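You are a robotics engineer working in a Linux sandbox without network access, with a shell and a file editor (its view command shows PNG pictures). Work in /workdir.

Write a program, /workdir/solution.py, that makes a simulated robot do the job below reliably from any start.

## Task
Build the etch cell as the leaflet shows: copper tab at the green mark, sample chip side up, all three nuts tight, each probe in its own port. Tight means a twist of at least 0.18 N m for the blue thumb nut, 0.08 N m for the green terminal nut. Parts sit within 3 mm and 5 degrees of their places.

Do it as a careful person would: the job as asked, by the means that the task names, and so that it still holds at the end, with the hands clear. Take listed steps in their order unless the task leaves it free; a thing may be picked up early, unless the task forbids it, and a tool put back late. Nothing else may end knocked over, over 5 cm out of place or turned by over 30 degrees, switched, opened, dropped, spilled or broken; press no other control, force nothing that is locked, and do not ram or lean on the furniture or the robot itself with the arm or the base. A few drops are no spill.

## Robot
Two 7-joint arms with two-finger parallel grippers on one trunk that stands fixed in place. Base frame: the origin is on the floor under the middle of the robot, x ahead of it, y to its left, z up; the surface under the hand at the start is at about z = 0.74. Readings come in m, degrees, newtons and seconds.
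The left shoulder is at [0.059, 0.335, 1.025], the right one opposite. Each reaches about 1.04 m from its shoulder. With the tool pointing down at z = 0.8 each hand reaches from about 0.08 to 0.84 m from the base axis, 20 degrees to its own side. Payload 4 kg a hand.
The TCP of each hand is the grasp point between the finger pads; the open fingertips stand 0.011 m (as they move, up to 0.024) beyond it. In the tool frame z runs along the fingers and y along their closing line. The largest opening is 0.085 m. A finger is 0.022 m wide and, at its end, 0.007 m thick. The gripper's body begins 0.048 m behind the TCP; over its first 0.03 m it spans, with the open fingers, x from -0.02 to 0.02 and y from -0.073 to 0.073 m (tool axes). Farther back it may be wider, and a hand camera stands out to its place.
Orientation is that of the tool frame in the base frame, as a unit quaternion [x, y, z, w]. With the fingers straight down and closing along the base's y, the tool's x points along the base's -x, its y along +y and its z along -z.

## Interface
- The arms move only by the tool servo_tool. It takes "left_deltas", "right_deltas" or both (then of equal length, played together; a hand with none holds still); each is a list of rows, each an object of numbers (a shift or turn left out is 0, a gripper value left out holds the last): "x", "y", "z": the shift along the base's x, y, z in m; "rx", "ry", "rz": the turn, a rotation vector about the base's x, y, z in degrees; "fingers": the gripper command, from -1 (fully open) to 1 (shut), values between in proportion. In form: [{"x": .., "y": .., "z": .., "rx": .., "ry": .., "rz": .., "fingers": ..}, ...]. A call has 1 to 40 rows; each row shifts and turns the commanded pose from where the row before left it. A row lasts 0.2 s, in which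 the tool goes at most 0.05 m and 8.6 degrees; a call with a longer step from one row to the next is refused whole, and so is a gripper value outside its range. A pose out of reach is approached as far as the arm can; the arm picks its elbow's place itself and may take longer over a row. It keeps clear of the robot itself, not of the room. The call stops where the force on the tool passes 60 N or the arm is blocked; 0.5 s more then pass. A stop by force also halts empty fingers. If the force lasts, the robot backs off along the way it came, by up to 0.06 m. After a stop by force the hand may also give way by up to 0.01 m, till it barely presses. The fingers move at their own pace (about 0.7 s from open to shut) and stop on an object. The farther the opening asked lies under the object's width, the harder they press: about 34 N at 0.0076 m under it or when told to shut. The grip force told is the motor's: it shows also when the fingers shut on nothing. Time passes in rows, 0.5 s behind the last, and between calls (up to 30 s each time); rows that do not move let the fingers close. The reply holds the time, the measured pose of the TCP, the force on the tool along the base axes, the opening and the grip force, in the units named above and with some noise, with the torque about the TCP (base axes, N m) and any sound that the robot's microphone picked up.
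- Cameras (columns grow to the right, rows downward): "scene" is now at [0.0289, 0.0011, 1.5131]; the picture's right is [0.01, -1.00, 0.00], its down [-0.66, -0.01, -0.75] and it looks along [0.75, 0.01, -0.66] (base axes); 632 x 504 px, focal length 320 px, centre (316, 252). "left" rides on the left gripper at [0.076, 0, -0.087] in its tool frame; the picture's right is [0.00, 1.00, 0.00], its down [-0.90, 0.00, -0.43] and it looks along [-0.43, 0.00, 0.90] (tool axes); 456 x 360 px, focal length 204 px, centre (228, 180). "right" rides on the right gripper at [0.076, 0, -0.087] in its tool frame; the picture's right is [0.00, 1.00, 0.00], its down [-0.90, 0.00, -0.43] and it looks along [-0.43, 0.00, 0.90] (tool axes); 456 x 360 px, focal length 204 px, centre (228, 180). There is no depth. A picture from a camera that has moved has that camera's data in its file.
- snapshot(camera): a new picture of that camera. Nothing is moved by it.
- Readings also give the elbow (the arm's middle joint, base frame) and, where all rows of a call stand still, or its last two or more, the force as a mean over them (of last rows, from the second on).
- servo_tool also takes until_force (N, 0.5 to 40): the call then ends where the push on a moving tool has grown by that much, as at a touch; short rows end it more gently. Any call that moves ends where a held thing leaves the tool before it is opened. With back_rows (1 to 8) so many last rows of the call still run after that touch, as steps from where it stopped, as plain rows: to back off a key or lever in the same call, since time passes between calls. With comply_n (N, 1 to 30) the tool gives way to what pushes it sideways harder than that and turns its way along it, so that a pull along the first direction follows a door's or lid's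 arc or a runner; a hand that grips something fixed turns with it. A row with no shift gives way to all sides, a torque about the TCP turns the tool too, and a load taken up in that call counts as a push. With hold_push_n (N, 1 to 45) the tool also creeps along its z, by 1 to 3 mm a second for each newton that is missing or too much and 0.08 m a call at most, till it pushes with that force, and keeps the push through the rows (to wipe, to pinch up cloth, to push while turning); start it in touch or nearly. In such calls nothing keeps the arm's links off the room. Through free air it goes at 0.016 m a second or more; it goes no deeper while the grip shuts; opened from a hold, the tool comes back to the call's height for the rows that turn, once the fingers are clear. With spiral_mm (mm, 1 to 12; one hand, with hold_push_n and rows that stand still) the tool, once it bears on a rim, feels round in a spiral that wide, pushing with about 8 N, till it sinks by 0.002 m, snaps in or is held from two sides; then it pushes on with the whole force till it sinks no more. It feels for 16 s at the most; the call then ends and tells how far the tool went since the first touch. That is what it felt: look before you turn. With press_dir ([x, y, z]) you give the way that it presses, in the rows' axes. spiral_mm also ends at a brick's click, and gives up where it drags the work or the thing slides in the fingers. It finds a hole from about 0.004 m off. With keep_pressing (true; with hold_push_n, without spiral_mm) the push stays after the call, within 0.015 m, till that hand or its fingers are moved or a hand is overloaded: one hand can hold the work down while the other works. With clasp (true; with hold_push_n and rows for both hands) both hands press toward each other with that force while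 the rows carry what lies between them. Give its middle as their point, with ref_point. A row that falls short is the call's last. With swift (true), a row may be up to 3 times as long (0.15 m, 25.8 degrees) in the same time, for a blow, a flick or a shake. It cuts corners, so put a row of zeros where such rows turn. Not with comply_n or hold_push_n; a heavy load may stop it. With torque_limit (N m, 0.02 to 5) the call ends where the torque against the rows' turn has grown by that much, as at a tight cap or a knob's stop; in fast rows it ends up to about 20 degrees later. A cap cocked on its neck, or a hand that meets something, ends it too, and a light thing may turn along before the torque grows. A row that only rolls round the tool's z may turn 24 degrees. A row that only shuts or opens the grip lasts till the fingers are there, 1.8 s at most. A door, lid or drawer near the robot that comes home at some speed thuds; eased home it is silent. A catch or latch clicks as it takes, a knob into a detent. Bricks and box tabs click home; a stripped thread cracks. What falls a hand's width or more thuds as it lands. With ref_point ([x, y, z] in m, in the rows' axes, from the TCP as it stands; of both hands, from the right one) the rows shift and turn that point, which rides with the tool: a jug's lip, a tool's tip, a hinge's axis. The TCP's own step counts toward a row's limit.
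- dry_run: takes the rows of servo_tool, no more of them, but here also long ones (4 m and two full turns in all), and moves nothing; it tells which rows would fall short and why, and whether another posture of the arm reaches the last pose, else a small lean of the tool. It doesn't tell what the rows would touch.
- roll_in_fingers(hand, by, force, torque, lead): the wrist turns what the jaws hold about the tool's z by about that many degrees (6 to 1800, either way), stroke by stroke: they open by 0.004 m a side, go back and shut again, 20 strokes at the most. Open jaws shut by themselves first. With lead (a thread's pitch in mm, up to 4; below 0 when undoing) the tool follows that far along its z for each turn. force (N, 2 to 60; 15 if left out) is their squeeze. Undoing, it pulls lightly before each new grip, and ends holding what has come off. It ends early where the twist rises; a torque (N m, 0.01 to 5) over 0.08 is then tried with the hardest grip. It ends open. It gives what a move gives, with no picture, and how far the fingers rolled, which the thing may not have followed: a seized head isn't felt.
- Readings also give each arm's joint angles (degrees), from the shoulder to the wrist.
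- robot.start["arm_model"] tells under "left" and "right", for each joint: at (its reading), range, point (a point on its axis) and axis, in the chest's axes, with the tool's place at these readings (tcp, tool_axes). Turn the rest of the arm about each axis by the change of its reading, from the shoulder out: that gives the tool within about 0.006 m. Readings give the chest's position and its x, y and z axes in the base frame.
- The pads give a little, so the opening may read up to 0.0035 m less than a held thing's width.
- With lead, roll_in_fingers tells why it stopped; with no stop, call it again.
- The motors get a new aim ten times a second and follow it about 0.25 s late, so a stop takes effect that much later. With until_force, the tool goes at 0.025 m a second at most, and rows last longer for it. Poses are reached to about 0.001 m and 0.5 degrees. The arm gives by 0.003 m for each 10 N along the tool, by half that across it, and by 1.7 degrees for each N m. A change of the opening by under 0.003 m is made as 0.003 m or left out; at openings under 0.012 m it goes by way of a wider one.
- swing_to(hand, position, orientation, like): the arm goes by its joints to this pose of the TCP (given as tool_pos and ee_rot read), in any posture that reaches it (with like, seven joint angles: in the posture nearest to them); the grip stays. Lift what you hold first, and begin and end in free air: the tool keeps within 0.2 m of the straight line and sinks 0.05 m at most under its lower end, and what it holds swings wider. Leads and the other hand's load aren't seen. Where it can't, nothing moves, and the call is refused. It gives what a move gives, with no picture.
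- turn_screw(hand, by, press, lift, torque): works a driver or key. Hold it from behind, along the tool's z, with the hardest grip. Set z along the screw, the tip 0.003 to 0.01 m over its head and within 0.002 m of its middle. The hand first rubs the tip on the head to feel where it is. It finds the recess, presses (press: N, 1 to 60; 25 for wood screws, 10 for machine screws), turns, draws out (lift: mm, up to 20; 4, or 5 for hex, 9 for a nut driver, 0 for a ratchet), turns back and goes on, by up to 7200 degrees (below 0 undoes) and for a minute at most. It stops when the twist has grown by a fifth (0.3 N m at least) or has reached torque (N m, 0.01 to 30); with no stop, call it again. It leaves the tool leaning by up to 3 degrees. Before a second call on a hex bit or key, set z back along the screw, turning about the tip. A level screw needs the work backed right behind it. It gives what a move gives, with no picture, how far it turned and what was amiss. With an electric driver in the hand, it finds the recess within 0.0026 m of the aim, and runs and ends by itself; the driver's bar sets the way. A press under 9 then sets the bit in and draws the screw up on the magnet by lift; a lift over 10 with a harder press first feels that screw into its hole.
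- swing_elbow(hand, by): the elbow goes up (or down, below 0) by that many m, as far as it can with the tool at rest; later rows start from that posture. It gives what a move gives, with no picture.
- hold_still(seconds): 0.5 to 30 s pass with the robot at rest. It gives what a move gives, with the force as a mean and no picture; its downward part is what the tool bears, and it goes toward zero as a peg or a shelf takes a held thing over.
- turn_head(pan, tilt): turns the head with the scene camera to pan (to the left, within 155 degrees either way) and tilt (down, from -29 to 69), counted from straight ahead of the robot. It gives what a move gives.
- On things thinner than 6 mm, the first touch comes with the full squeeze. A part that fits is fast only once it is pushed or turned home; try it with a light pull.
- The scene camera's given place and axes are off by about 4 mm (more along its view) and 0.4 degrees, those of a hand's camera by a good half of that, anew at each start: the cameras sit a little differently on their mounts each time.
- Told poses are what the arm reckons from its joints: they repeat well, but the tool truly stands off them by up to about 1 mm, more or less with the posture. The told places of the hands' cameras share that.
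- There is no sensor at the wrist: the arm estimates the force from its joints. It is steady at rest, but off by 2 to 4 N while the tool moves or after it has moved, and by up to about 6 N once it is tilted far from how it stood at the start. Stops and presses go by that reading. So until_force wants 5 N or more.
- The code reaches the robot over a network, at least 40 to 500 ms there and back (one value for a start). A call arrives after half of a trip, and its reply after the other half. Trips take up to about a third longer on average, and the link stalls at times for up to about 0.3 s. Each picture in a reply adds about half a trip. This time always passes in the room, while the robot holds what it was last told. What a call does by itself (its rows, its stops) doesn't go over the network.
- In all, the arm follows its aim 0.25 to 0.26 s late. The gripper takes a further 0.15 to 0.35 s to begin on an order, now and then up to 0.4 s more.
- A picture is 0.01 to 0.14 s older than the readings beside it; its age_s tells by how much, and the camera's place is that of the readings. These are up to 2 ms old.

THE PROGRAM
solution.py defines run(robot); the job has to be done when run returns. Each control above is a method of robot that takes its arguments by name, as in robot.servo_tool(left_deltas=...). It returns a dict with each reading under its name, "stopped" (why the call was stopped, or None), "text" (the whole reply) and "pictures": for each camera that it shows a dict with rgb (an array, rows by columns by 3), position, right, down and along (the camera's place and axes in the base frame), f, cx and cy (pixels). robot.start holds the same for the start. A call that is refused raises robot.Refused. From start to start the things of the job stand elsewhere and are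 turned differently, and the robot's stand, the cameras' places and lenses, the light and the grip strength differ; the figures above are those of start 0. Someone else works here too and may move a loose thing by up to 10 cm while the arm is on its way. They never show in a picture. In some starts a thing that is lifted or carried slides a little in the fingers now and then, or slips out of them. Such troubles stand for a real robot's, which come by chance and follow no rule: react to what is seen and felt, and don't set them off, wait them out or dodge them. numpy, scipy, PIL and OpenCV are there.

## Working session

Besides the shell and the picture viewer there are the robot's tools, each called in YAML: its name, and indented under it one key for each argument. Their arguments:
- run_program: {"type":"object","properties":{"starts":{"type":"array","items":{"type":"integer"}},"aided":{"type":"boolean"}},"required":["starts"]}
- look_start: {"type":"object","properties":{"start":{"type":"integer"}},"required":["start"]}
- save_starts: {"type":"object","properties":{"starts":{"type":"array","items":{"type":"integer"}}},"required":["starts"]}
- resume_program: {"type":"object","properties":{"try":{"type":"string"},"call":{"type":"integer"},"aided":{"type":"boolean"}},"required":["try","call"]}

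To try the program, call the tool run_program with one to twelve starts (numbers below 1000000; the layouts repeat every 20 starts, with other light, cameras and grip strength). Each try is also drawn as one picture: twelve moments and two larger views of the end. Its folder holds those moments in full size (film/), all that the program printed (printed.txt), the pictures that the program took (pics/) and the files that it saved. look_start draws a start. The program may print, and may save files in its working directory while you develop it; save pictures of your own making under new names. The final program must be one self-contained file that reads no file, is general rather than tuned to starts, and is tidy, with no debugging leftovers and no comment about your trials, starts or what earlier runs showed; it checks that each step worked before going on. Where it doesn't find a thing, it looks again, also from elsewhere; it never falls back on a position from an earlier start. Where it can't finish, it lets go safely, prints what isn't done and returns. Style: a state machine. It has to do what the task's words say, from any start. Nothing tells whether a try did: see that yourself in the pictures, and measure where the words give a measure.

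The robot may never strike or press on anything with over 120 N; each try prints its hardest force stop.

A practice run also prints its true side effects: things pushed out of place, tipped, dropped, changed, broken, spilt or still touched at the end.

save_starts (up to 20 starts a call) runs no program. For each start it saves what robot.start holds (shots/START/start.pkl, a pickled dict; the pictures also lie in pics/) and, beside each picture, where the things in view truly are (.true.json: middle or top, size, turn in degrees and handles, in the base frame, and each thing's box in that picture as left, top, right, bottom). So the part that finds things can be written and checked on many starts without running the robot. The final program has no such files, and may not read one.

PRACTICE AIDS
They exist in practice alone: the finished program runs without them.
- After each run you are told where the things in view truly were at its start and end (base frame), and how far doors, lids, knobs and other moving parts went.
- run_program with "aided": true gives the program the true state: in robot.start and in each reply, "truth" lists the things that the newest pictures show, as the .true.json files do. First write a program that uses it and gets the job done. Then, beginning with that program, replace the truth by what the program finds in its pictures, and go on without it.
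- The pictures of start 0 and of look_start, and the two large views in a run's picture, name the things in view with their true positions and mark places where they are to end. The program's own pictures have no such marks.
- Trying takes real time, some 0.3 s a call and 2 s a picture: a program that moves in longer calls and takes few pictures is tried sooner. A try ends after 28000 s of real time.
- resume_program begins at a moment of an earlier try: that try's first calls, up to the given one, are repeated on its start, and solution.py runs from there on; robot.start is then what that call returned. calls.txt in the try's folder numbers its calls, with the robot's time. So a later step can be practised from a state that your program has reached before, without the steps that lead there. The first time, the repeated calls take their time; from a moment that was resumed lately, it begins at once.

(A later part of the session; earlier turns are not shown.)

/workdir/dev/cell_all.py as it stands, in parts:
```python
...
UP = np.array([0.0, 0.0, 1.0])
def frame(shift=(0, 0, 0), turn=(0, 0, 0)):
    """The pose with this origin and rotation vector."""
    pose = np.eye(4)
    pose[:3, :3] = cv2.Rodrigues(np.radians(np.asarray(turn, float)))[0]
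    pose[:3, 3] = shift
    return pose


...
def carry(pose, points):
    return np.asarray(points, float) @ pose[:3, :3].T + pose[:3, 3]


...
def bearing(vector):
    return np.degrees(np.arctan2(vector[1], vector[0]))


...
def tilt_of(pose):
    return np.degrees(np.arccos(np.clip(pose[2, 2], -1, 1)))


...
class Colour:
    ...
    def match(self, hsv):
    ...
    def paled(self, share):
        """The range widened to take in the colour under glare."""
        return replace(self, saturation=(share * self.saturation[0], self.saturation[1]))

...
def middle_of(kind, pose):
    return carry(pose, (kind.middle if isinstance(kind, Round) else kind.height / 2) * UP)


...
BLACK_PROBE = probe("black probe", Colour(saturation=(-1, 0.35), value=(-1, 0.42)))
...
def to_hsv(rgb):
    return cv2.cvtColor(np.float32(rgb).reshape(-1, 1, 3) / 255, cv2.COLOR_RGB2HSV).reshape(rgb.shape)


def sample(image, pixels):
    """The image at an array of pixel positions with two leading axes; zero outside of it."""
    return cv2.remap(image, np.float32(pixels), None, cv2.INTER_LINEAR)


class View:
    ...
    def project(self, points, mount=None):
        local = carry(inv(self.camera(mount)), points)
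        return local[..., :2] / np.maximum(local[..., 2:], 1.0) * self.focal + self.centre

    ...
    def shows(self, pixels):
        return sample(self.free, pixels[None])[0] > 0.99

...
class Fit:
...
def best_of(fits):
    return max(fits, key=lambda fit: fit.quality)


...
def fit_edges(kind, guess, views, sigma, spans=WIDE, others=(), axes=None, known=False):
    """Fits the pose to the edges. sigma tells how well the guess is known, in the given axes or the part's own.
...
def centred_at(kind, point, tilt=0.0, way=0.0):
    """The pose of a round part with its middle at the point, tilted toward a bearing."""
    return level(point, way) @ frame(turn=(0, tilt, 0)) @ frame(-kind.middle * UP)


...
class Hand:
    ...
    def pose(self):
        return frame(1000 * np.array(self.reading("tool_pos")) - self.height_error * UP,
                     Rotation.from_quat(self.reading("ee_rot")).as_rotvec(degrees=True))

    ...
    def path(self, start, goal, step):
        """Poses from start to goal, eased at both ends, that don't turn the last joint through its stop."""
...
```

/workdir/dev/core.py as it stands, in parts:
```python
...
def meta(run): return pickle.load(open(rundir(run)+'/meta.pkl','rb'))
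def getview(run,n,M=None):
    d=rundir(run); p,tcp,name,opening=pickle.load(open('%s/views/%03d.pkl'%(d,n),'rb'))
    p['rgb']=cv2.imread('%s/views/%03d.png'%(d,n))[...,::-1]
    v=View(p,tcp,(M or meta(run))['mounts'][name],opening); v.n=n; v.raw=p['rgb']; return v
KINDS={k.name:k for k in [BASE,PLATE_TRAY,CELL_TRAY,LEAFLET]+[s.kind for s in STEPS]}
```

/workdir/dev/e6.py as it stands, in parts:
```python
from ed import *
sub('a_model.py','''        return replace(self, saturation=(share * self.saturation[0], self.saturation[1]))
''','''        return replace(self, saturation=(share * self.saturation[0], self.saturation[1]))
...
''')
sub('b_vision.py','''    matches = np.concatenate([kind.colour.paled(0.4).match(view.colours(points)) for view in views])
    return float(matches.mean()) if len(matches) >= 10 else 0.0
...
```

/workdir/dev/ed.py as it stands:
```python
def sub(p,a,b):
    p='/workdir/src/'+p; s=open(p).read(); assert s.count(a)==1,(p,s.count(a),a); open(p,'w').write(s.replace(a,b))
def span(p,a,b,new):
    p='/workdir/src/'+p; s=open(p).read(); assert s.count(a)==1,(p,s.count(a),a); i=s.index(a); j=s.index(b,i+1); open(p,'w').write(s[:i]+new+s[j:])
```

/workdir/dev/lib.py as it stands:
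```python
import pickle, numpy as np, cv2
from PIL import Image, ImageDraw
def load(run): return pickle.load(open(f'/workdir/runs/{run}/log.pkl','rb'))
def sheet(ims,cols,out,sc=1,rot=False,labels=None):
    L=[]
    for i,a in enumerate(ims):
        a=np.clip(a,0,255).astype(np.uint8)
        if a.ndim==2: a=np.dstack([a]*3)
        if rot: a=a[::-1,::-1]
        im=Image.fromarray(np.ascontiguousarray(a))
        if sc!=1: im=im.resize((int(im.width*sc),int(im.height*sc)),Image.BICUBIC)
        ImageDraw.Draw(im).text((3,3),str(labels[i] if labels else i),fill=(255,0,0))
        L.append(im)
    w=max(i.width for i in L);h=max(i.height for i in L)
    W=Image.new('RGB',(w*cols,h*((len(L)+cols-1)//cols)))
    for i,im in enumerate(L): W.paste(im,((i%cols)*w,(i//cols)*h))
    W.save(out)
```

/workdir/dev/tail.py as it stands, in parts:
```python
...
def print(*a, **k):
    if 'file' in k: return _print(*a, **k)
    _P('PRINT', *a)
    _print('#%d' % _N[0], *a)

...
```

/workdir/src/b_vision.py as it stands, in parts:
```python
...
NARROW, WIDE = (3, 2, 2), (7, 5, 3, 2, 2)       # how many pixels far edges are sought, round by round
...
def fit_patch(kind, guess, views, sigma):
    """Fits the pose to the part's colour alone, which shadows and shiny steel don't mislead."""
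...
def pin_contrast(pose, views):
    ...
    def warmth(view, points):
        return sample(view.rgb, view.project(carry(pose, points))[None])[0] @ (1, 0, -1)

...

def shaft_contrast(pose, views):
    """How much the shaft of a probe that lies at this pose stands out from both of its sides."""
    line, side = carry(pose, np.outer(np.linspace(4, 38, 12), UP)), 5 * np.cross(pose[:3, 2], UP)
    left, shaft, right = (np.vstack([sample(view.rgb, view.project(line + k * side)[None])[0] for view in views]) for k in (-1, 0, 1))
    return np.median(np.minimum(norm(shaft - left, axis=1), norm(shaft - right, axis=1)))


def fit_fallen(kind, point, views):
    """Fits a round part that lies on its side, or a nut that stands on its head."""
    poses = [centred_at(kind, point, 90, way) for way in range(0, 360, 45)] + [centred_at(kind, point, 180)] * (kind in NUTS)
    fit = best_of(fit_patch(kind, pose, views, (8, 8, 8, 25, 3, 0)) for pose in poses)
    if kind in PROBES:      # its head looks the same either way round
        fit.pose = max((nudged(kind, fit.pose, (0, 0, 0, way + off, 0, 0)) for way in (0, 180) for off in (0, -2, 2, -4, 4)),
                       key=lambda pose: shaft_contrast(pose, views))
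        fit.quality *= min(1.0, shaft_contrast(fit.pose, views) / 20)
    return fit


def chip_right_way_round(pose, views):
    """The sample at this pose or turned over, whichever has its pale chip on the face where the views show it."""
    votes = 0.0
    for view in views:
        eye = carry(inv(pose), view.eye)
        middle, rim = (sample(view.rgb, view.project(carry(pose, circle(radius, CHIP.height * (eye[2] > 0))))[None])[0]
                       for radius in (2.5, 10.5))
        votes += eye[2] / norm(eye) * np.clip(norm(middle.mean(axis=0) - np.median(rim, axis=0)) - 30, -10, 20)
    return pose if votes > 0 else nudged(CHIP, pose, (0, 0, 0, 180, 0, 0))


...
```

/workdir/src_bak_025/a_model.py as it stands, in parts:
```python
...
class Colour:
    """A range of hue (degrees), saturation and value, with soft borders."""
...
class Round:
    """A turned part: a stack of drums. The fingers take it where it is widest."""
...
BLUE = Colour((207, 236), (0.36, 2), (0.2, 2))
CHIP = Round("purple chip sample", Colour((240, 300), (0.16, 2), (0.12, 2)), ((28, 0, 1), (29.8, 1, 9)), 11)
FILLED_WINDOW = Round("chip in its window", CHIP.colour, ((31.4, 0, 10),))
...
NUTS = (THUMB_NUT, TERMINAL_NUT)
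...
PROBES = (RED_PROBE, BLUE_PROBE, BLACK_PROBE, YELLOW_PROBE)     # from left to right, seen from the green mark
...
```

View /workdir/pics/a.png

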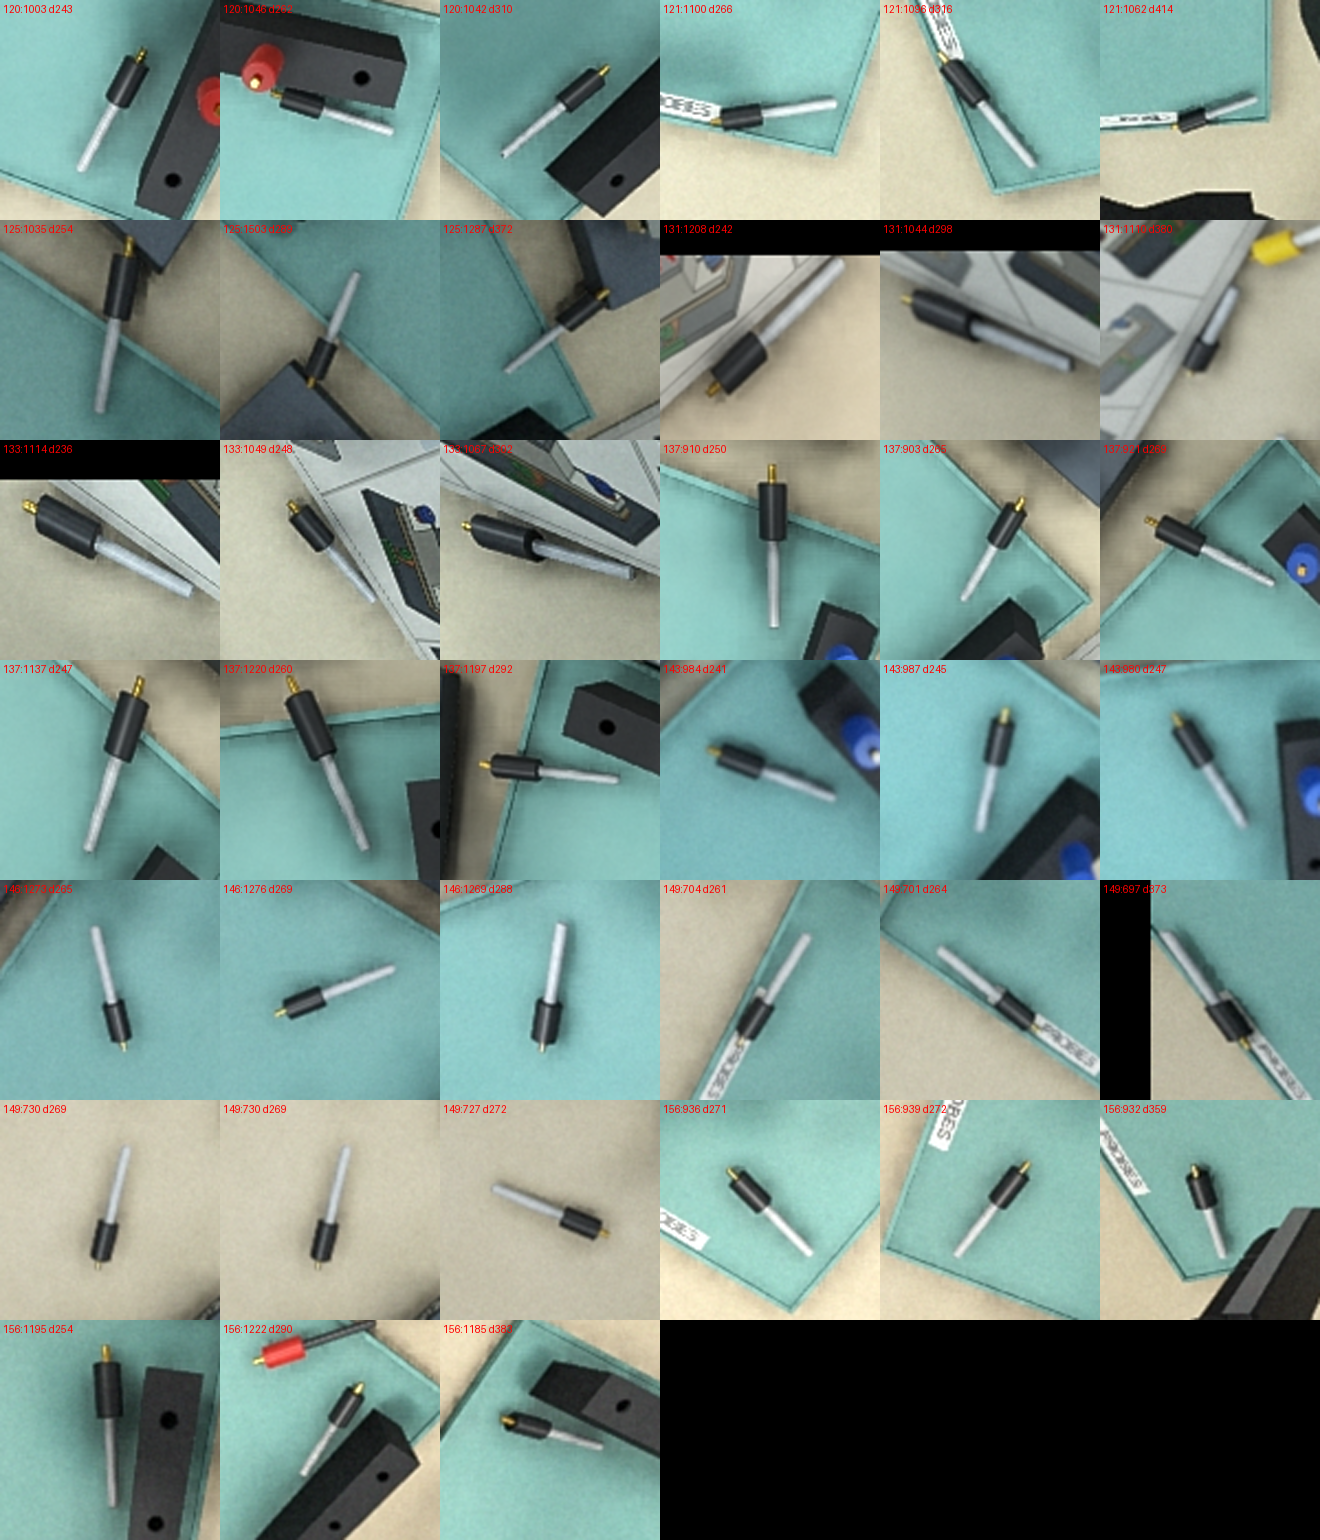

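```bash
cd /workdir/dev; cat > lp.py <<'E'
from core import *
def probe_likeness(kind, view, middles, ways):
    """How much the view looks like a probe that lies with its head's middle at each point, and its pin toward each bearing."""
    ahead = np.c_[np.cos(np.radians(ways)), np.sin(np.radians(ways)), np.zeros(len(ways))]
    aside = np.cross(UP, ahead)

    def colours(along, across):
        along, across = np.array(list(product(along, across)), float).T[..., None]
        return sample(view.rgb, view.project(middles[:, None] + along * ahead[:, None] + across * aside[:, None]))

    head = colours((-8, 0, 8), (-3.5, 0, 3.5))
    left, shaft, right = (colours(range(-50, -15, 6), (side,)) for side in (-5, 0, 5))
    contrast = np.median(np.minimum(norm(shaft - left, axis=2), norm(shaft - right, axis=2)), axis=1)
    likeness = kind.colour.paled(0.6).match(to_hsv(head)).mean(axis=1) ** 2 * np.tanh(contrast / 40)
    if kind is BLACK_PROBE:
        warmth = (colours((14, 16, 18), (0,)) @ (1, 0, -1)).max(axis=1) - (head @ (1, 0, -1)).mean(axis=1)
        likeness *= np.tanh(warmth.clip(0) / 40)
    return likeness * view.shows(view.project(middles))

def fit_lying_probe(kind, point, views, others=()):
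    steps = range(-16, 17, 2)
    x, y, ways = np.array(list(product(steps, steps, range(0, 360, 5))), float).T
    middles = point + np.c_[x, y, 0 * x]
    fits=[]
    for view in views[:2]:
        best = probe_likeness(kind, view, middles, ways).argmax()
        ray = (middles[best] - view.eye) / norm(middles[best] - view.eye)
        depths, w = np.array(list(product(sorted(range(-40, 41, 2), key=abs), ways[best]+np.array((0, -3, 3))))).T
        along = middles[best] + depths[:, None] * ray
        likeness = np.mean([probe_likeness(kind, v, along, w) for v in views], axis=0)
        fits.append(Fit(centred_at(kind, along[likeness.argmax()], 90, w[likeness.argmax()]), likeness.max()))
    rough = best_of(fits)
    fit = fit_edges(kind, rough.pose, views, (4, 4, 4, 5, 8, 0), (4,3,2,2), others, axes=rough.pose @ frame(kind.middle * UP), known=True)
    return rough, fit
NAME={'black probe':'heat','red probe':'counter','blue probe':'reference','yellow probe':'gas'}
def cases():
    for d in sorted(glob.glob('/workdir/runs/02[3-9]_*')+glob.glob('/workdir/runs/03*_*')):
        if not os.path.exists(d+'/meta.pkl') or not glob.glob(d+'/views/*.tru'): continue
        r=os.path.basename(d)
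        try: M=meta(r)
        except Exception: continue
        for name,k,ns,G,P,q in M['fits']:
            if name=='any' and k in NAME and ns:
                T=[]
                for n in ns:
                    f=d+'/views/%03d.tru'%n
                    if os.path.exists(f): T+=[t for t in pickle.load(open(f,'rb')) if NAME[k] in t['name']]
                yield r,M,KINDS[k],ns,middle_of(KINDS[k],G),P,q,(T[0] if T else None)
if __name__=='__main__':
    import random; random.seed(1)
    pos=[];neg=[];seen={}
    for c in cases():
        r,M,k,ns,g,P,q,t=c
        if t is not None and t['tilt']>40 and norm((1000*np.array(t['centre'])-g)[:2])<38:
            key=(r,k.name,tuple(np.round(np.array(t['centre'])*100)))
            if seen.setdefault(key,0)<2 and len(ns)>1: pos.append(c); seen[key]+=1
        elif t is None or norm((1000*np.array(t['centre'])-g)[:2])>80: neg.append(c)
    print(len(pos),len(neg))
    pickle.dump(([(r,k.name,ns,g,P,q,t) for r,M,k,ns,g,P,q,t in pos],[(r,k.name,ns,g,P,q,t) for r,M,k,ns,g,P,q,t in neg]),open('lp.pkl','wb'))
E
python3 lp.py; cat > lp2.py <<'E'
from lp import *
pos,neg=pickle.load(open('lp.pkl','rb')); MM={}
def gv(r,ns):
    if r not in MM: MM[r]=meta(r)
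    return [getview(r,n,MM[r]) for n in ns]
t0=time.time()
for r,k,ns,g,P,q,t in pos:
    k=KINDS[k]; views=gv(r,ns); rough,fit=fit_lying_probe(k,g,views); c=1000*np.array(t['centre'])
    e=lambda P:'%5.1f %5.1f %5.1f t%3.0f'%(*(carry(P,37.5*UP)-c),tilt_of(P))
    print(r[-3:],k.name[:4],ns[0],len(ns),'true',c.astype(int),t['tilt'],'| old q%5.2f'%q,e(P),'| like %.2f edge %.2f'%(rough.quality,fit.quality),e(fit.pose))
print(time.time()-t0)
E
python3 lp2.py
```

```text
135 1566
120 yell 760 2 true [ 682 -268  755] 90 | old q 0.93   0.6   0.0  -0.0 t 90 | like 1.00 edge 0.91   1.3   0.2   1.5 t 88
120 yell 764 2 true [ 682 -268  755] 90 | old q 0.97   0.4  -0.6   0.2 t 91 | like 1.00 edge 0.87   0.6  -0.6  -0.9 t 91
120 blue 1105 2 true [ 694 -112  768] 90 | old q-4.64   3.4   7.1  27.8 t 92 | like 0.44 edge 0.61   6.8 -10.6   2.9 t 99
120 blue 1105 2 true [ 694 -112  768] 90 | old q 0.95   0.5   0.4   3.5 t 95 | like 1.00 edge 0.86  -0.2   0.6   0.2 t 89
120 blue 1135 2 true [470 -18 747] 90 | old q 0.99   0.5  -0.1   1.4 t 92 | like 0.99 edge 0.98   0.5   0.5   1.4 t 88
121 yell 943 2 true [ 665 -238  755] 90 | old q 0.95  -0.6  -1.5  -0.3 t 90 | like 1.00 edge 0.97  -0.6  -0.9   0.1 t 89
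121 yell 950 2 true [ 665 -238  755] 90 | old q 0.96  -0.3  -0.7  -0.0 t 90 | like 1.00 edge 0.92  -0.1  -1.0  -0.7 t 90
121 yell 967 2 true [ 611 -251  755] 90 | old q 0.95  -0.8  -0.4   1.6 t 95 | like 1.00 edge 1.00  -0.4  -0.7   0.7 t 89
121 yell 974 2 true [ 611 -251  755] 90 | old q 0.95  -0.1  -0.5   0.5 t 89 | like 1.00 edge 0.93  -0.1  -0.3   0.8 t 89
121 yell 1000 2 true [504 -13 747] 90 | old q 0.95  -0.5   0.0  -0.2 t 90 | like 0.99 edge 0.93  -0.6   0.2   0.4 t 89
121 blac 1093 2 true [ 512 -368  755] 90 | old q 0.91  -1.6  -0.8  -0.6 t 91 | like 0.86 edge 0.94  -1.3   0.3   0.3 t 90
121 blac 1103 2 true [ 512 -368  755] 90 | old q 0.94  -1.3  -0.9  -2.1 t 91 | like 0.87 edge 0.98  -1.1  -0.1  -0.2 t 89
121 blue 1244 2 true [690 -34 853] 90 | old q-0.08  -4.9 -16.0 -48.8 t 78 | like 0.52 edge 0.50   1.7  -2.7 -13.0 t 92
125 blac 1025 2 true [ 700 -177  757] 81 | old q 0.07  -4.9  22.1  52.2 t 87 | like 0.59 edge 0.90   0.3   1.1   2.5 t 78
125 blac 1133 3 true [ 700 -177  757] 81 | old q-3.14  11.4  17.2  -2.8 t 88 | like 0.06 edge 0.52  -2.0  -0.1  -7.0 t 96
125 red  1355 2 true [798 -86 747] 90 | old q 0.98   0.5   0.2   1.0 t 86 | like 0.95 edge 0.98   1.1   0.3  -0.9 t 91
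125 red  1362 2 true [798 -86 747] 90 | old q 0.97  -0.0  -0.2   2.8 t 89 | like 0.95 edge 0.99   1.1  -0.2  -1.4 t 92
125 red  1389 2 true [495 -17 747] 90 | old q 0.97  -0.2  -1.4   0.5 t 89 | like 1.00 edge 0.97  -0.4   0.1  -1.0 t 94
125 red  1450 3 true [493 -16 747] 90 | old q 0.94   0.4  -1.4   0.0 t 90 | like 0.97 edge 0.99   0.4   0.5  -0.4 t 93
125 red  1464 2 true [493 -16 747] 90 | old q 0.97   0.2  -2.1   0.5 t 89 | like 1.00 edge 0.97   0.2  -0.7  -0.9 t 94
125 red  1537 2 true [536 -57 747] 90 | old q 0.97   0.2  -1.0  -0.4 t 88 | like 0.99 edge 0.97  -0.2  -0.0  -1.1 t 94
125 red  1560 2 true [481 -16 747] 90 | old q 0.96  -0.6  -1.2   0.7 t 90 | like 1.00 edge 0.97  -0.5   0.1  -0.7 t 94
127 yell 751 2 true [ 717 -204  755] 90 | old q-0.10  28.9   8.2  46.6 t 94 | like 0.71 edge 0.60   5.0  -1.6  11.1 t 92
127 yell 754 2 true [ 717 -204  755] 90 | old q 0.95  -1.0  -1.5   0.6 t 89 | like 1.00 edge 0.75  -1.2  -1.3  -0.6 t 91
127 yell 779 2 true [814  -1 747] 90 | old q 0.93   0.3  -1.7   1.7 t 94 | like 1.00 edge 0.74  -4.1  -4.0  13.8 t 76
127 yell 786 2 true [814  -1 747] 90 | old q 0.95   0.3  -1.7   2.2 t 92 | like 0.99 edge 0.94   0.3  -1.5   0.1 t 94
127 blue 1040 2 true [796 -12 747] 90 | old q 0.98  -0.7  -0.8   2.5 t 89 | like 1.00 edge 0.96   0.1   0.1   1.7 t 93
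127 blue 1047 2 true [796 -12 747] 90 | old q 0.97   0.3  -0.7   1.5 t 87 | like 1.00 edge 0.98   0.7   0.3   1.4 t 91
131 yell 857 2 true [ 803 -126  747] 90 | old q 0.93   1.3   1.2   0.1 t 85 | like 0.99 edge 0.88   0.6   0.7   1.0 t 90
131 yell 867 2 true [ 803 -126  747] 90 | old q 0.95   1.0   1.2   0.3 t 88 | like 0.99 edge 0.84   0.6   0.7   1.0 t 90
131 blue 1072 2 true [577 108 760] 102 | old q 0.96  -0.5   0.1  -1.1 t 95 | like 1.00 edge 1.00   0.1   0.7   1.1 t104
131 blue 1093 2 true [737  37 747] 90 | old q 0.44  -0.4   1.7  -6.4 t 88 | like 0.94 edge 0.84  -0.8   1.2   1.7 t 90
131 blue 1093 2 true [737  37 747] 90 | old q 0.05 -35.6  24.3  11.1 t100 | like 0.94 edge 0.88  -0.7   1.2   1.4 t 90
131 red  1239 2 true [ 703 -134  768] 90 | old q-104.30 -17.5 -11.9  18.3 t 93 | like 0.07 edge 0.44  -7.3  14.7   3.0 t 91
131 red  1239 2 true [ 703 -134  768] 90 | old q 0.98   0.2  -0.7   0.9 t 86 | like 0.97 edge 0.78  -0.7  -0.5  -0.4 t 89
131 red  1273 2 true [ 444 -106  747] 90 | old q 0.97   0.5  -0.4   0.1 t 88 | like 1.00 edge 0.97   0.2   0.7  -0.6 t 94
133 yell 831 2 true [ 719 -261  755] 90 | old q-0.66  12.9  21.4  50.1 t 91 | like 0.72 edge 0.70   6.0  -1.6  13.3 t 95
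133 yell 831 2 true [ 719 -261  755] 90 | old q 0.96   0.1   0.1   0.9 t 88 | like 1.00 edge 0.86  -0.2  -0.2  -0.6 t 91
133 yell 857 2 true [ 719 -266  755] 90 | old q 0.95   0.5  -0.8   1.2 t 92 | like 1.00 edge 0.95   0.2  -0.6   0.0 t 89
133 yell 910 3 true [ 575 -135  782] 120 | old q 0.86   1.5   0.2  -6.2 t102 | like 0.60 edge 0.53   1.7   0.6  -1.7 t 96
133 yell 926 2 true [ 575 -135  782] 120 | old q 0.93   2.0  -4.0 -11.3 t 87 | like 1.00 edge 0.75   1.9  -1.8  -3.8 t 97
133 yell 944 2 true [ 580 -136  784] 124 | old q 0.90   2.1  -5.5 -14.1 t 83 | like 0.97 edge 0.61  -0.1  -1.9  -5.2 t 82
133 blac 987 2 true [810 -79 747] 90 | old q 0.88   2.2   0.4  -0.7 t 86 | like 0.93 edge 0.81   3.3  -1.6  -5.6 t 89
133 blac 994 2 true [810 -79 747] 90 | old q 0.90   0.6  -0.7   0.3 t 92 | like 0.92 edge 0.84   1.9  -0.9  -4.2 t 83
133 blue 1110 2 true [ 712 -188  747] 90 | old q 0.98   0.1  -0.1   0.0 t 88 | like 1.00 edge 0.98   0.3   0.1   0.2 t 90
133 blue 1117 2 true [ 712 -188  747] 90 | old q 0.98   0.1  -0.2   1.2 t 91 | like 1.00 edge 0.90   0.3  -0.4   0.9 t 97
133 blue 1143 2 true [479 -46 747] 90 | old q 0.98   0.7  -0.6   0.4 t 93 | like 0.99 edge 0.98   0.4  -0.3  -0.3 t 88
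137 blac 903 2 true [719 -95 756] 83 | old q-6.00  -4.7  10.8  38.8 t 93 | like 0.03 edge 0.38  -4.9  11.8  39.5 t 90
137 blac 910 2 true [719 -95 756] 83 | old q 0.82   2.2  -1.6  -2.0 t 91 | like 0.95 edge 0.98  -0.2  -0.4  -1.0 t 83
137 blac 1074 2 true [714 -98 755] 83 | old q 0.90   0.6  -0.5   0.5 t 88 | like 0.97 edge 0.99   0.0   0.2  -0.2 t 84
137 blac 1078 2 true [714 -98 755] 83 | old q 0.81  -0.0  -0.4  -0.4 t 89 | like 0.97 edge 0.99  -0.2  -0.1  -0.5 t 81
137 blue 1127 2 true [ 798 -152  747] 90 | old q 0.97   0.2   0.4   0.5 t 88 | like 1.00 edge 0.95   0.3  -0.4   0.9 t 96
137 blue 1137 2 true [ 798 -152  747] 90 | old q 0.98   0.1   0.8   1.2 t 88 | like 0.96 edge 0.96   0.4  -0.5   0.5 t 95
141 yell 819 2 true [ 653 -211  755] 90 | old q 0.97  -0.6  -0.4  -0.2 t 90 | like 1.00 edge 0.93  -0.8   0.5   0.4 t 96
141 yell 826 2 true [ 653 -211  755] 90 | old q 0.96  -0.4  -0.6  -1.3 t 91 | like 1.00 edge 0.92  -0.4  -0.4  -1.0 t 90
141 yell 889 2 true [ 670 -222  755] 90 | old q 0.97   0.3   0.5  -0.8 t 90 | like 1.00 edge 0.97  -0.8   0.9  -0.3 t 96
141 yell 893 2 true [ 670 -222  755] 90 | old q 0.95   0.4   0.4   0.4 t 92 | like 1.00 edge 0.94   0.2   0.3  -0.7 t 90
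141 blue 1020 2 true [ 773 -151  747] 90 | old q 0.99   0.3  -0.1  -0.0 t 90 | like 1.00 edge 0.97   0.0   0.3  -0.6 t 88
141 blue 1027 2 true [ 773 -151  747] 90 | old q 0.98   0.6  -0.1  -0.3 t 90 | like 0.99 edge 1.00   0.4  -0.4  -1.9 t 90
141 blue 1056 2 true [503 -14 747] 90 | old q 0.98  -0.0   0.5   1.0 t 90 | like 0.99 edge 0.88   1.1  -0.3  -7.2 t 81
141 red  1126 2 true [ 632 -362  755] 90 | old q 0.98   1.0  -0.6   0.0 t 91 | like 0.99 edge 0.97   0.1  -0.6  -1.1 t 90
143 yell 799 2 true [683 -94 800] 90 | old q 0.90   0.6  -1.3   4.3 t 89 | like 1.00 edge 0.80  -0.1  -0.1   1.0 t 93
143 yell 816 2 true [683 -94 800] 90 | old q 0.94  -0.4  -0.6   0.3 t 90 | like 1.00 edge 0.78  -0.2  -0.1  -1.0 t 93
143 blac 980 2 true [ 714 -232  755] 90 | old q-2.78  23.4   2.2  43.1 t 93 | like 0.15 edge 0.50  22.2 -12.5  45.4 t 88
143 blac 980 2 true [ 714 -232  755] 90 | old q 0.90  -0.7  -0.0  -1.5 t 89 | like 0.80 edge 0.92  -1.0  -0.2  -2.1 t 90
143 blue 1086 2 true [ 805 -235  747] 90 | old q-12.29 -28.8 -35.8  80.0 t 88 | like 0.20 edge 0.54 -11.0   4.9  54.1 t 90
143 blue 1083 2 true [ 805 -235  747] 90 | old q 0.97   0.8   0.6   3.4 t 92 | like 0.97 edge 0.91   0.4  -1.0   0.8 t 95
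143 blue 1107 2 true [ 808 -232  747] 90 | old q 0.98   0.0   0.8   2.0 t 88 | like 0.99 edge 0.89   0.3  -0.8   0.6 t 97
143 blue 1121 2 true [ 812 -251  747] 90 | old q 0.98   0.6   0.3  -0.1 t 86 | like 0.99 edge 0.88   0.7  -1.5  -0.2 t 97
143 blue 1132 2 true [ 813 -239  747] 90 | old q 0.97  -0.3   0.3   0.1 t 85 | like 0.99 edge 0.95   0.0  -0.7   1.6 t 98
143 blue 1174 2 true [ 813 -228  747] 90 | old q 0.98  -0.1   0.5   1.6 t 88 | like 0.99 edge 0.88   0.1  -1.2   1.5 t 96
143 blue 1195 2 true [ 812 -210  747] 90 | old q 0.98   0.6   0.7   2.2 t 88 | like 0.99 edge 0.93   0.6  -0.7   1.0 t 96
143 blue 1202 2 true [ 812 -210  747] 90 | old q 0.97   0.6   0.6   1.4 t 90 | like 0.99 edge 0.92   0.3  -0.8  -0.0 t 95
143 red  1262 2 true [ 525 -208  755] 90 | old q 0.97   1.2   0.5  -1.0 t 85 | like 0.81 edge 0.87   0.8   0.2  -1.2 t 91
143 red  1272 2 true [ 525 -208  755] 90 | old q 0.97   1.2   0.6   0.8 t 87 | like 0.94 edge 0.85   1.1   0.7  -0.1 t 91
143 red  1296 2 true [484  19 747] 90 | old q 0.98  -0.7   0.9   0.6 t 90 | like 0.99 edge 1.00   0.0   0.6  -0.7 t 89
146 yell 1033 2 true [ 729 -295  755] 90 | old q 0.43   7.4  -1.8  16.3 t 91 | like 0.77 edge 0.87   0.5   0.3   3.1 t 85
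146 yell 1036 2 true [ 729 -295  755] 90 | old q 0.82   0.5   0.9   4.3 t 92 | like 0.99 edge 0.94  -0.4   0.1   0.8 t 88
146 yell 1066 2 true [501 -43 747] 90 | old q 0.94   0.1   1.0  -0.3 t 90 | like 1.00 edge 0.87   1.7  -0.5  -7.8 t 83
146 yell 1089 2 true [564  46 747] 90 | old q 0.94   0.8  -0.1   1.8 t 95 | like 1.00 edge 0.91   0.4   0.4   0.0 t 88
146 yell 1096 2 true [564  46 747] 90 | old q 0.95   1.6  -0.1   1.3 t 89 | like 0.99 edge 0.75   6.6   0.1  -0.4 t105
146 yell 1119 2 true [484 -12 747] 90 | old q 0.97   0.6   0.4   0.6 t 92 | like 0.99 edge 0.79   2.5  -1.1 -10.6 t 86
146 yell 1194 3 true [484 -12 747] 90 | old q 0.95  -0.1  -0.6  -1.1 t 87 | like 0.93 edge 0.95   0.9  -0.6   1.4 t 89
146 blac 1269 2 true [ 638 -282  755] 90 | old q 0.78   0.7   1.1   0.7 t 96 | like 0.31 edge 0.96  -0.7  -0.2   0.3 t 99
146 blac 1273 2 true [ 638 -282  755] 90 | old q 0.93   0.4   1.3  -0.2 t 91 | like 0.57 edge 0.97  -0.1   0.3  -0.4 t 96
146 red  1412 2 true [ 722 -265  755] 90 | old q-0.57  12.1 -16.9  48.5 t 89 | like 0.35 edge 0.54   6.1  -6.1  13.9 t 89
146 red  1412 2 true [ 722 -265  755] 90 | old q 0.98   1.4  -0.1  -0.4 t 88 | like 0.95 edge 0.86  -0.5  -0.4  -0.8 t 90
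146 red  1437 2 true [807 -33 747] 90 | old q 0.97  -1.0   1.5   3.4 t 92 | like 0.99 edge 0.97   0.9   1.0   0.1 t 92
146 red  1444 2 true [807 -33 747] 90 | old q 0.96   0.8   1.8  -0.9 t 86 | like 0.99 edge 0.97   0.9   0.6  -0.2 t 91
146 red  1459 2 true [800 -34 747] 90 | old q 0.97   0.4   1.0   0.5 t 88 | like 1.00 edge 0.98   1.1  -0.2  -1.2 t 94
146 red  1488 2 true [496 -11 747] 90 | old q 0.97   0.5   1.0  -0.4 t 89 | like 1.00 edge 1.00   0.7  -0.1  -1.5 t 94
149 blac 697 2 true [ 503 -301  755] 90 | old q 0.80   1.8   0.9   0.8 t 88 | like 0.71 edge 0.96  -1.7   0.3   0.3 t 87
149 blac 704 2 true [ 503 -301  755] 90 | old q 0.97  -0.2   0.3  -2.5 t 88 | like 0.67 edge 0.90  -0.2  -0.4  -0.1 t 95
149 blac 730 2 true [484  18 747] 90 | old q 0.98  -0.5   0.2  -1.7 t 92 | like 0.78 edge 0.95   0.4  -0.7  -2.2 t 97
149 red  851 2 true [ 617 -358  755] 90 | old q 0.98   0.8  -0.8  -0.2 t 89 | like 0.95 edge 0.90  -0.8  -0.5  -0.5 t 87
149 red  855 2 true [ 617 -358  755] 90 | old q 0.98   0.4  -0.9  -1.3 t 87 | like 0.97 edge 0.91  -0.4  -0.9  -2.9 t 91
152 yell 1146 2 true [ 678 -233  755] 90 | old q 0.97  -0.4  -0.5   0.8 t 90 | like 1.00 edge 0.85  -0.5  -0.6  -0.1 t 88
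152 yell 1153 2 true [ 678 -233  755] 90 | old q 0.94  -0.2  -0.8   0.7 t 90 | like 1.00 edge 0.96   0.1  -0.4   0.6 t 88
152 blue 1428 2 true [ 743 -221  755] 90 | old q 0.91  -0.1   1.2   3.9 t 86 | like 1.00 edge 0.87   0.5  -1.7   0.6 t 94
152 blue 1438 2 true [ 743 -221  755] 90 | old q 0.98   0.8  -1.3  -1.0 t 88 | like 1.00 edge 0.97   0.5  -1.5   1.5 t 92
152 blue 1452 2 true [ 731 -221  755] 90 | old q 0.98   0.4  -1.2  -1.8 t 87 | like 1.00 edge 0.99   0.8  -1.5  -0.2 t 88
152 blue 1466 2 true [ 726 -221  755] 90 | old q 0.98   1.1  -1.1   0.7 t 88 | like 1.00 edge 0.99   0.8  -2.1   0.5 t 94
152 blue 1559 2 true [ 725 -223  755] 90 | old q 0.98   0.6  -0.4   1.0 t 90 | like 1.00 edge 0.98   0.7  -1.0   0.7 t 93
152 blue 1642 2 true [ 721 -217  755] 90 | old q 0.98   0.5  -0.2   1.0 t 89 | like 1.00 edge 0.98   0.4  -1.2   0.2 t 94
152 red  1704 2 true [ 715 -149  762] 123 | old q-1.63  14.7 -10.3  32.4 t 92 | like 0.39 edge 0.56 -10.6 -15.3  10.2 t 79
152 red  1704 2 true [ 715 -149  762] 123 | old q-1.21  20.3   1.0  81.6 t100 | like 0.20 edge 0.47  -3.0  32.5 107.4 t 87
152 red  1731 2 true [ 428 -171  747] 90 | old q 0.97  -0.6  -0.8   0.3 t 91 | like 1.00 edge 1.00   0.3  -1.7  -1.5 t 88
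152 red  1738 2 true [ 428 -171  747] 90 | old q 0.98   0.5  -0.2   1.1 t 89 | like 1.00 edge 1.00   1.1  -0.5  -0.8 t 89
152 red  1807 2 true [772  25 747] 90 | old q 0.92   1.1   0.4   1.9 t 88 | like 0.94 edge 0.62  11.1  -0.4  -1.9 t 83
152 red  1820 2 true [772  25 747] 90 | old q 0.97   1.6  -0.3   0.4 t 90 | like 0.99 edge 1.00   0.8   0.2  -1.4 t 89
152 red  1845 2 true [484 -18 747] 90 | old q 0.98   0.2  -1.6   0.1 t 90 | like 1.00 edge 0.98   1.2  -1.3  -1.5 t 90
153 yell 655 2 true [ 713 -176  747] 90 | old q 0.94   0.2   0.9   3.0 t 91 | like 1.00 edge 0.86   0.4   1.0   2.5 t 86
153 yell 659 2 true [ 713 -176  747] 90 | old q 0.94  -0.2   1.3   0.8 t 89 | like 0.97 edge 0.81   0.0   1.0   1.2 t 89
153 yell 745 2 true [ 716 -164  747] 90 | old q 0.94   0.6   1.6   1.7 t 91 | like 0.99 edge 0.78   0.4   1.3   2.5 t 86
153 yell 768 2 true [471 -49 747] 90 | old q 0.94  -0.7   1.5  -0.1 t 90 | like 0.99 edge 0.91  -0.5   1.4   0.3 t 90
153 yell 788 2 true [624 -86 853] 90 | old q-0.79 -16.0  -0.5 -47.1 t 99 | like 0.50 edge 0.44 -13.7 -16.1 -33.0 t 95
153 yell 788 2 true [624 -86 853] 90 | old q 0.94  -0.2   0.1   1.7 t 92 | like 1.00 edge 0.58   1.3   3.4   1.6 t 92
153 red  1028 2 true [241 418 747] 90 | old q 0.97  -0.4   0.9   0.2 t 90 | like 0.98 edge 0.90  -0.5   1.2  -1.1 t 98
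153 red  1028 2 true [241 418 747] 90 | old q 0.96   0.5   0.4   1.7 t 91 | like 0.96 edge 0.89   0.3   0.7   1.5 t 95
156 yell 725 3 true [ 618 -376  755] 90 | old q 0.97  -0.5  -0.1   1.7 t 92 | like 1.00 edge 0.91  -0.9  -0.1   1.1 t 91
156 yell 735 2 true [ 618 -376  755] 90 | old q 0.96  -0.9   0.2   2.2 t 92 | like 1.00 edge 0.90  -1.1  -0.3   0.2 t 89
156 yell 783 2 true [ 602 -101  782] 121 | old q 0.44   1.0  -5.2 -10.8 t 97 | like 0.53 edge 0.47   2.5  -7.6 -20.4 t 85
156 yell 783 2 true [ 602 -101  782] 121 | old q 0.31   1.3  -4.0  -7.7 t 99 | like 0.52 edge 0.46   2.1  -8.4 -23.0 t 85
156 yell 857 2 true [510 -33 747] 90 | old q 0.95  -1.0   0.2   2.5 t 91 | like 1.00 edge 0.97  -1.4   0.4   0.7 t 97
156 yell 870 2 true [510 -33 747] 90 | old q 0.95  -1.2  -0.1   0.7 t 89 | like 0.99 edge 0.92  -0.8   0.1   1.6 t 88
156 blac 932 2 true [ 544 -359  755] 90 | old q 0.77   0.7  -1.7  -1.5 t 89 | like 0.75 edge 0.80   0.0  -0.6  -2.4 t 85
156 blac 936 2 true [ 544 -359  755] 90 | old q 0.89  -0.7   0.3  -0.1 t 91 | like 0.72 edge 0.98  -0.9   0.4   0.7 t 89
156 blac 1027 3 true [ 736 -237  755] 90 | old q 0.07 -12.1  22.4   2.8 t 86 | like 0.89 edge 0.97  -1.3   0.0   1.2 t 87
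156 blac 1027 3 true [ 736 -237  755] 90 | old q 0.08  18.5  13.5  20.8 t 95 | like 0.88 edge 0.98  -1.3   0.0   1.2 t 87
156 blue 1101 2 true [659 -26 853] 91 | old q 0.08   6.4 -10.7 -25.7 t 86 | like 0.66 edge 0.78   1.1  -3.8 -11.1 t 88
156 blue 1101 2 true [659 -26 853] 91 | old q 0.98  -0.5  -0.6  -0.6 t 90 | like 1.00 edge 0.96  -0.4  -0.0  -0.2 t 90
156 blue 1122 2 true [662 -17 853] 90 | old q-51.97   9.9   2.4 -130.7 t 91 | like 0.05 edge 0.60  18.4 -11.8 -87.7 t 82
156 blue 1146 2 true [662 -17 853] 90 | old q 0.97   0.1  -0.6  -0.6 t 89 | like 1.00 edge 0.92  -0.2  -0.1  -0.7 t 92
156 red  1215 2 true [ 691 -197  755] 90 | old q 0.97  -1.5   0.5  -0.9 t 87 | like 0.97 edge 0.90  -1.0  -0.2   0.1 t 93
156 red  1222 2 true [ 691 -197  755] 90 | old q 0.97  -1.2   1.1   0.5 t 88 | like 0.93 edge 0.96  -1.1  -0.4  -1.3 t 93
21.256611585617065
```

```bash
cd /workdir; rm -rf src_bak_027; cp -r src src_bak_027; cd dev; cat > e7.py <<'E'
from ed import *
span('b_vision.py','def shaft_contrast(pose, views):','def chip_right_way_round','''def probe_likeness(kind, view, middles, ways):
    """How much the view looks like a lying probe with its head at each of these points, and its pin toward each bearing."""
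    ahead = np.c_[np.cos(np.radians(ways)), np.sin(np.radians(ways)), 0 * ways][:, None]

    def colours(alongs, sides):
        along, side = np.array(list(product(alongs, sides))).T[..., None]
        return sample(view.rgb, view.project(middles[:, None] + along * ahead + side * np.cross(UP, ahead)))

    head = colours((-8, 0, 8), (-3.5, 0, 3.5))
    left, shaft, right = (colours(range(-50, -15, 6), (side,)) for side in (-5, 0, 5))
    contrast = np.median(np.minimum(norm(shaft - left, axis=2), norm(shaft - right, axis=2)), axis=1)
    likeness = kind.colour.paled(0.6).match(to_hsv(head)).mean(axis=1) ** 2 * np.tanh(contrast / 40)
    if kind is BLACK_PROBE:
        pin = (colours((14, 16, 18), (0,)) @ WARMTH).max(axis=1) - (head @ WARMTH).mean(axis=1)
        likeness *= np.tanh(pin.clip(0) / 40)
    return likeness * view.shows(view.project(middles))


def spot_lying_probe(kind, point, view, views):
    """The rough pose of a probe that lies near the point: its place in one view, then its depth by all of them."""
    steps = range(-16, 17, 2)
    x, y, ways = np.array(list(product(steps, steps, range(0, 360, 5)))).T
    middles = point + np.c_[x, y, 0 * x]
    best = probe_likeness(kind, view, middles, ways).argmax()
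    depths, ways = np.array(list(product(sorted(range(-40, 41, 2), key=abs), ways[best] + np.arange(-3, 3.1, 1.5)))).T
    middles = middles[best] + np.outer(depths, middles[best] - view.eye) / norm(middles[best] - view.eye)
    likeness = np.mean([probe_likeness(kind, other, middles, ways) for other in views], axis=0)
    return Fit(centred_at(kind, middles[likeness.argmax()], 90, ways[likeness.argmax()]), likeness.max())


def fit_lying_probe(kind, point, views, others):
    """Fits it by the colour of its head or, beside things of the same colour, by its edges."""
    rough = best_of(spot_lying_probe(kind, point, view, views) for view in views[:2])
    fit = fit_patch(kind, rough.pose, views, (4, 4, 4, 0.3, 3, 0))
    if fit.quality < 0.85:
        edges = fit_edges(kind, rough.pose, views, (4, 4, 4, 5, 8, 0), (4, *NARROW), others,
                          axes=rough.pose @ frame(kind.middle * UP), known=True)
        fit = best_of([fit, Fit(edges.pose, 0.9 * edges.quality)])
    return Fit(fit.pose, fit.quality * min(1.0, rough.quality / 0.45))


def fit_fallen(kind, point, views):
    """Fits a round part that lies on its side, or a nut that stands on its head."""
    poses = [centred_at(kind, point, 90, way) for way in range(0, 360, 45)] + [centred_at(kind, point, 180)] * (kind in NUTS)
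    return best_of(fit_patch(kind, pose, views, (8, 8, 8, 25, 3, 0)) for pose in poses)


''')
sub('b_vision.py','''    if kind in PROBES:
        return fit_fallen(kind, point, views)
''','''    if kind in PROBES:
        return fit_lying_probe(kind, point, views, others)
''')
sub('b_vision.py','''view.project(carry(pose, points))[None])[0] @ (1, 0, -1)''','''view.project(carry(pose, points))[None])[0] @ WARMTH''')
sub('a_model.py','''CHIP = Round("purple''','''BRASS = Colour((25, 62), (0.4, 2), (0.3, 2))
WARMTH = np.array([1.0, 0.0, -1.0])         # red less blue
CHIP = Round("purple''')
E
python3 e7.py; cat > lp3.py <<'E'
from core import *
pos,neg=pickle.load(open('lp.pkl','rb')); MM={}
def gv(r,ns):
    if r not in MM: MM[r]=meta(r)
    return [getview(r,n,MM[r]) for n in ns]
t0=time.time(); E=[]
for r,k,ns,g,P,q,t in pos:
    k=KINDS[k]; views=gv(r,ns); fit=fit_lying_probe(k,g,views,()); c=1000*np.array(t['centre'])
    e=lambda P:'%5.1f %5.1f %5.1f t%3.0f'%(*(carry(P,37.5*UP)-c),tilt_of(P))
    eo,en=(carry(p,37.5*UP)-c for p in(P,fit.pose))
    if q>.75 and fit.quality>.75: E.append((norm(eo[:2]),abs(eo[2]),norm(en[:2]),abs(en[2]),(bearing(P[:3,2])-bearing(fit.pose[:3,2])+180)%360-180))
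    if (q>.75)!=(fit.quality>.75) or fit.quality>.75 and (norm(en[:2])>2.2 or abs(en[2])>4): print(r[-3:],k.name[:4],ns[0],len(ns),'true',c.astype(int),t['tilt'],'| old q%5.2f'%q,e(P),'| new %.2f'%(fit.quality),e(fit.pose))
E=np.array(E); print(len(E),np.sqrt((E**2).mean(0)),np.median(abs(E),0)); print(time.time()-t0)
import random; random.seed(0); random.shuffle(neg); Q=[]
for r,k,ns,g,P,q,t in neg[:500]:
    k=KINDS[k]; views=gv(r,ns); fit=fit_lying_probe(k,g,views,()); Q.append((q,fit.quality))
    if fit.quality>.6: print('NEG',r[-3:],k.name[:4],ns,'old %.2f new %.2f'%(q,fit.quality),middle_of(k,fit.pose).round(),t and (t['centre'],t['tilt']))
Q=np.array(Q); print((Q>.75).sum(0),time.time()-t0)
E
python3 lp3.py
```

```text
120 blue 1105 2 true [ 694 -112  768] 90 | old q-4.64   3.4   7.1  27.8 t 92 | new 0.93   2.1   1.3   4.8 t 97
121 blue 1244 2 true [690 -34 853] 90 | old q-0.08  -4.9 -16.0 -48.8 t 78 | new 0.82   4.3   1.7   0.7 t 98
125 blac 1025 2 true [ 700 -177  757] 81 | old q 0.07  -4.9  22.1  52.2 t 87 | new 0.83   0.3   1.0   2.5 t 78
125 red  1464 2 true [493 -16 747] 90 | old q 0.97   0.2  -2.1   0.5 t 89 | new 0.96  -0.9  -2.1   0.3 t 89
127 yell 751 2 true [ 717 -204  755] 90 | old q-0.10  28.9   8.2  46.6 t 94 | new 0.95  -1.3  -1.6   0.1 t 86
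131 blue 1093 2 true [737  37 747] 90 | old q 0.05 -35.6  24.3  11.1 t100 | new 0.78  -0.8   1.2   1.8 t 90
133 yell 831 2 true [ 719 -261  755] 90 | old q-0.66  12.9  21.4  50.1 t 91 | new 0.95   1.0   0.8   2.3 t 90
133 yell 910 3 true [ 575 -135  782] 120 | old q 0.86   1.5   0.2  -6.2 t102 | new 0.92   0.6   2.4  -3.3 t108
133 yell 926 2 true [ 575 -135  782] 120 | old q 0.93   2.0  -4.0 -11.3 t 87 | new 0.93   2.0  -4.1 -11.4 t 85
133 yell 944 2 true [ 580 -136  784] 124 | old q 0.90   2.1  -5.5 -14.1 t 83 | new 0.91   2.1  -5.4 -14.1 t 83
133 blac 994 2 true [810 -79 747] 90 | old q 0.90   0.6  -0.7   0.3 t 92 | new 0.88   2.2  -0.2  -0.7 t 85
146 yell 1033 2 true [ 729 -295  755] 90 | old q 0.43   7.4  -1.8  16.3 t 91 | new 0.81   0.1   0.9   4.3 t 90
146 blac 1269 2 true [ 638 -282  755] 90 | old q 0.78   0.7   1.1   0.7 t 96 | new 0.60  -0.7  -0.2   0.3 t 99
146 red  1437 2 true [807 -33 747] 90 | old q 0.97  -1.0   1.5   3.4 t 92 | new 0.97   0.5   2.2   3.1 t 91
146 red  1444 2 true [807 -33 747] 90 | old q 0.96   0.8   1.8  -0.9 t 86 | new 0.96   1.2   1.9  -1.0 t 85
156 yell 783 2 true [ 602 -101  782] 121 | old q 0.44   1.0  -5.2 -10.8 t 97 | new 0.85   0.6  -4.8 -12.6 t 96
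156 yell 783 2 true [ 602 -101  782] 121 | old q 0.31   1.3  -4.0  -7.7 t 99 | new 0.84   1.2  -5.9 -12.7 t 93
156 blac 1027 3 true [ 736 -237  755] 90 | old q 0.07 -12.1  22.4   2.8 t 86 | new 0.88  -1.2   0.1   1.2 t 87
156 blac 1027 3 true [ 736 -237  755] 90 | old q 0.08  18.5  13.5  20.8 t 95 | new 0.88  -1.3   0.1   1.2 t 87
156 blue 1101 2 true [659 -26 853] 91 | old q 0.08   6.4 -10.7 -25.7 t 86 | new 0.97   0.5  -0.2   0.6 t 93
111 [1.33 2.31 1.36 2.22 2.08] [0.92 0.79 1.06 0.79 1.31]
33.110960721969604
NEG 156 blue [1136] old 0.58 new 0.72 [ 647. -223.  731.] ([0.662, -0.017, 0.853], 90)
NEG 156 blac [963] old 0.63 new 0.63 [611. -11. 788.] None
NEG 131 blue [1103] old 0.14 new 0.86 [476.  -4. 759.] ([0.737, 0.037, 0.747], 90)
NEG 156 blac [1024] old 0.62 new 0.65 [582.  72. 734.] ([0.736, -0.237, 0.755], 90)
NEG 127 blac [892, 889] old 0.08 new 0.64 [732. 107. 752.] ([0.669, -0.03, 0.839], 2)
NEG 156 blac [963] old 0.54 new 0.64 [609. -71. 864.] None
NEG 152 blac [1215] old -0.27 new 0.63 [ 838. -258.  868.] None
NEG 156 blac [959] old 0.45 new 0.66 [620.  -7. 749.] ([0.736, -0.237, 0.755], 90)
NEG 153 red  [1167] old 0.85 new 0.83 [341. 435. 821.] ([0.241, 0.418, 0.747], 90)
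NEG 156 blue [1146, 1143] old 0.54 new 0.62 [ 649. -120.  817.] ([0.662, -0.017, 0.853], 90)
NEG 152 blac [1239] old 0.14 new 0.65 [732.  -8. 851.] None
NEG 152 blac [1374] old 0.22 new 0.67 [692.  38. 787.] None
NEG 125 blac [1139] old 0.13 new 0.69 [ 775. -247.  772.] ([0.7, -0.177, 0.757], 81)
NEG 152 blac [1342] old 0.13 new 0.68 [732.  -8. 851.] None
[2 2] 156.61223602294922
```

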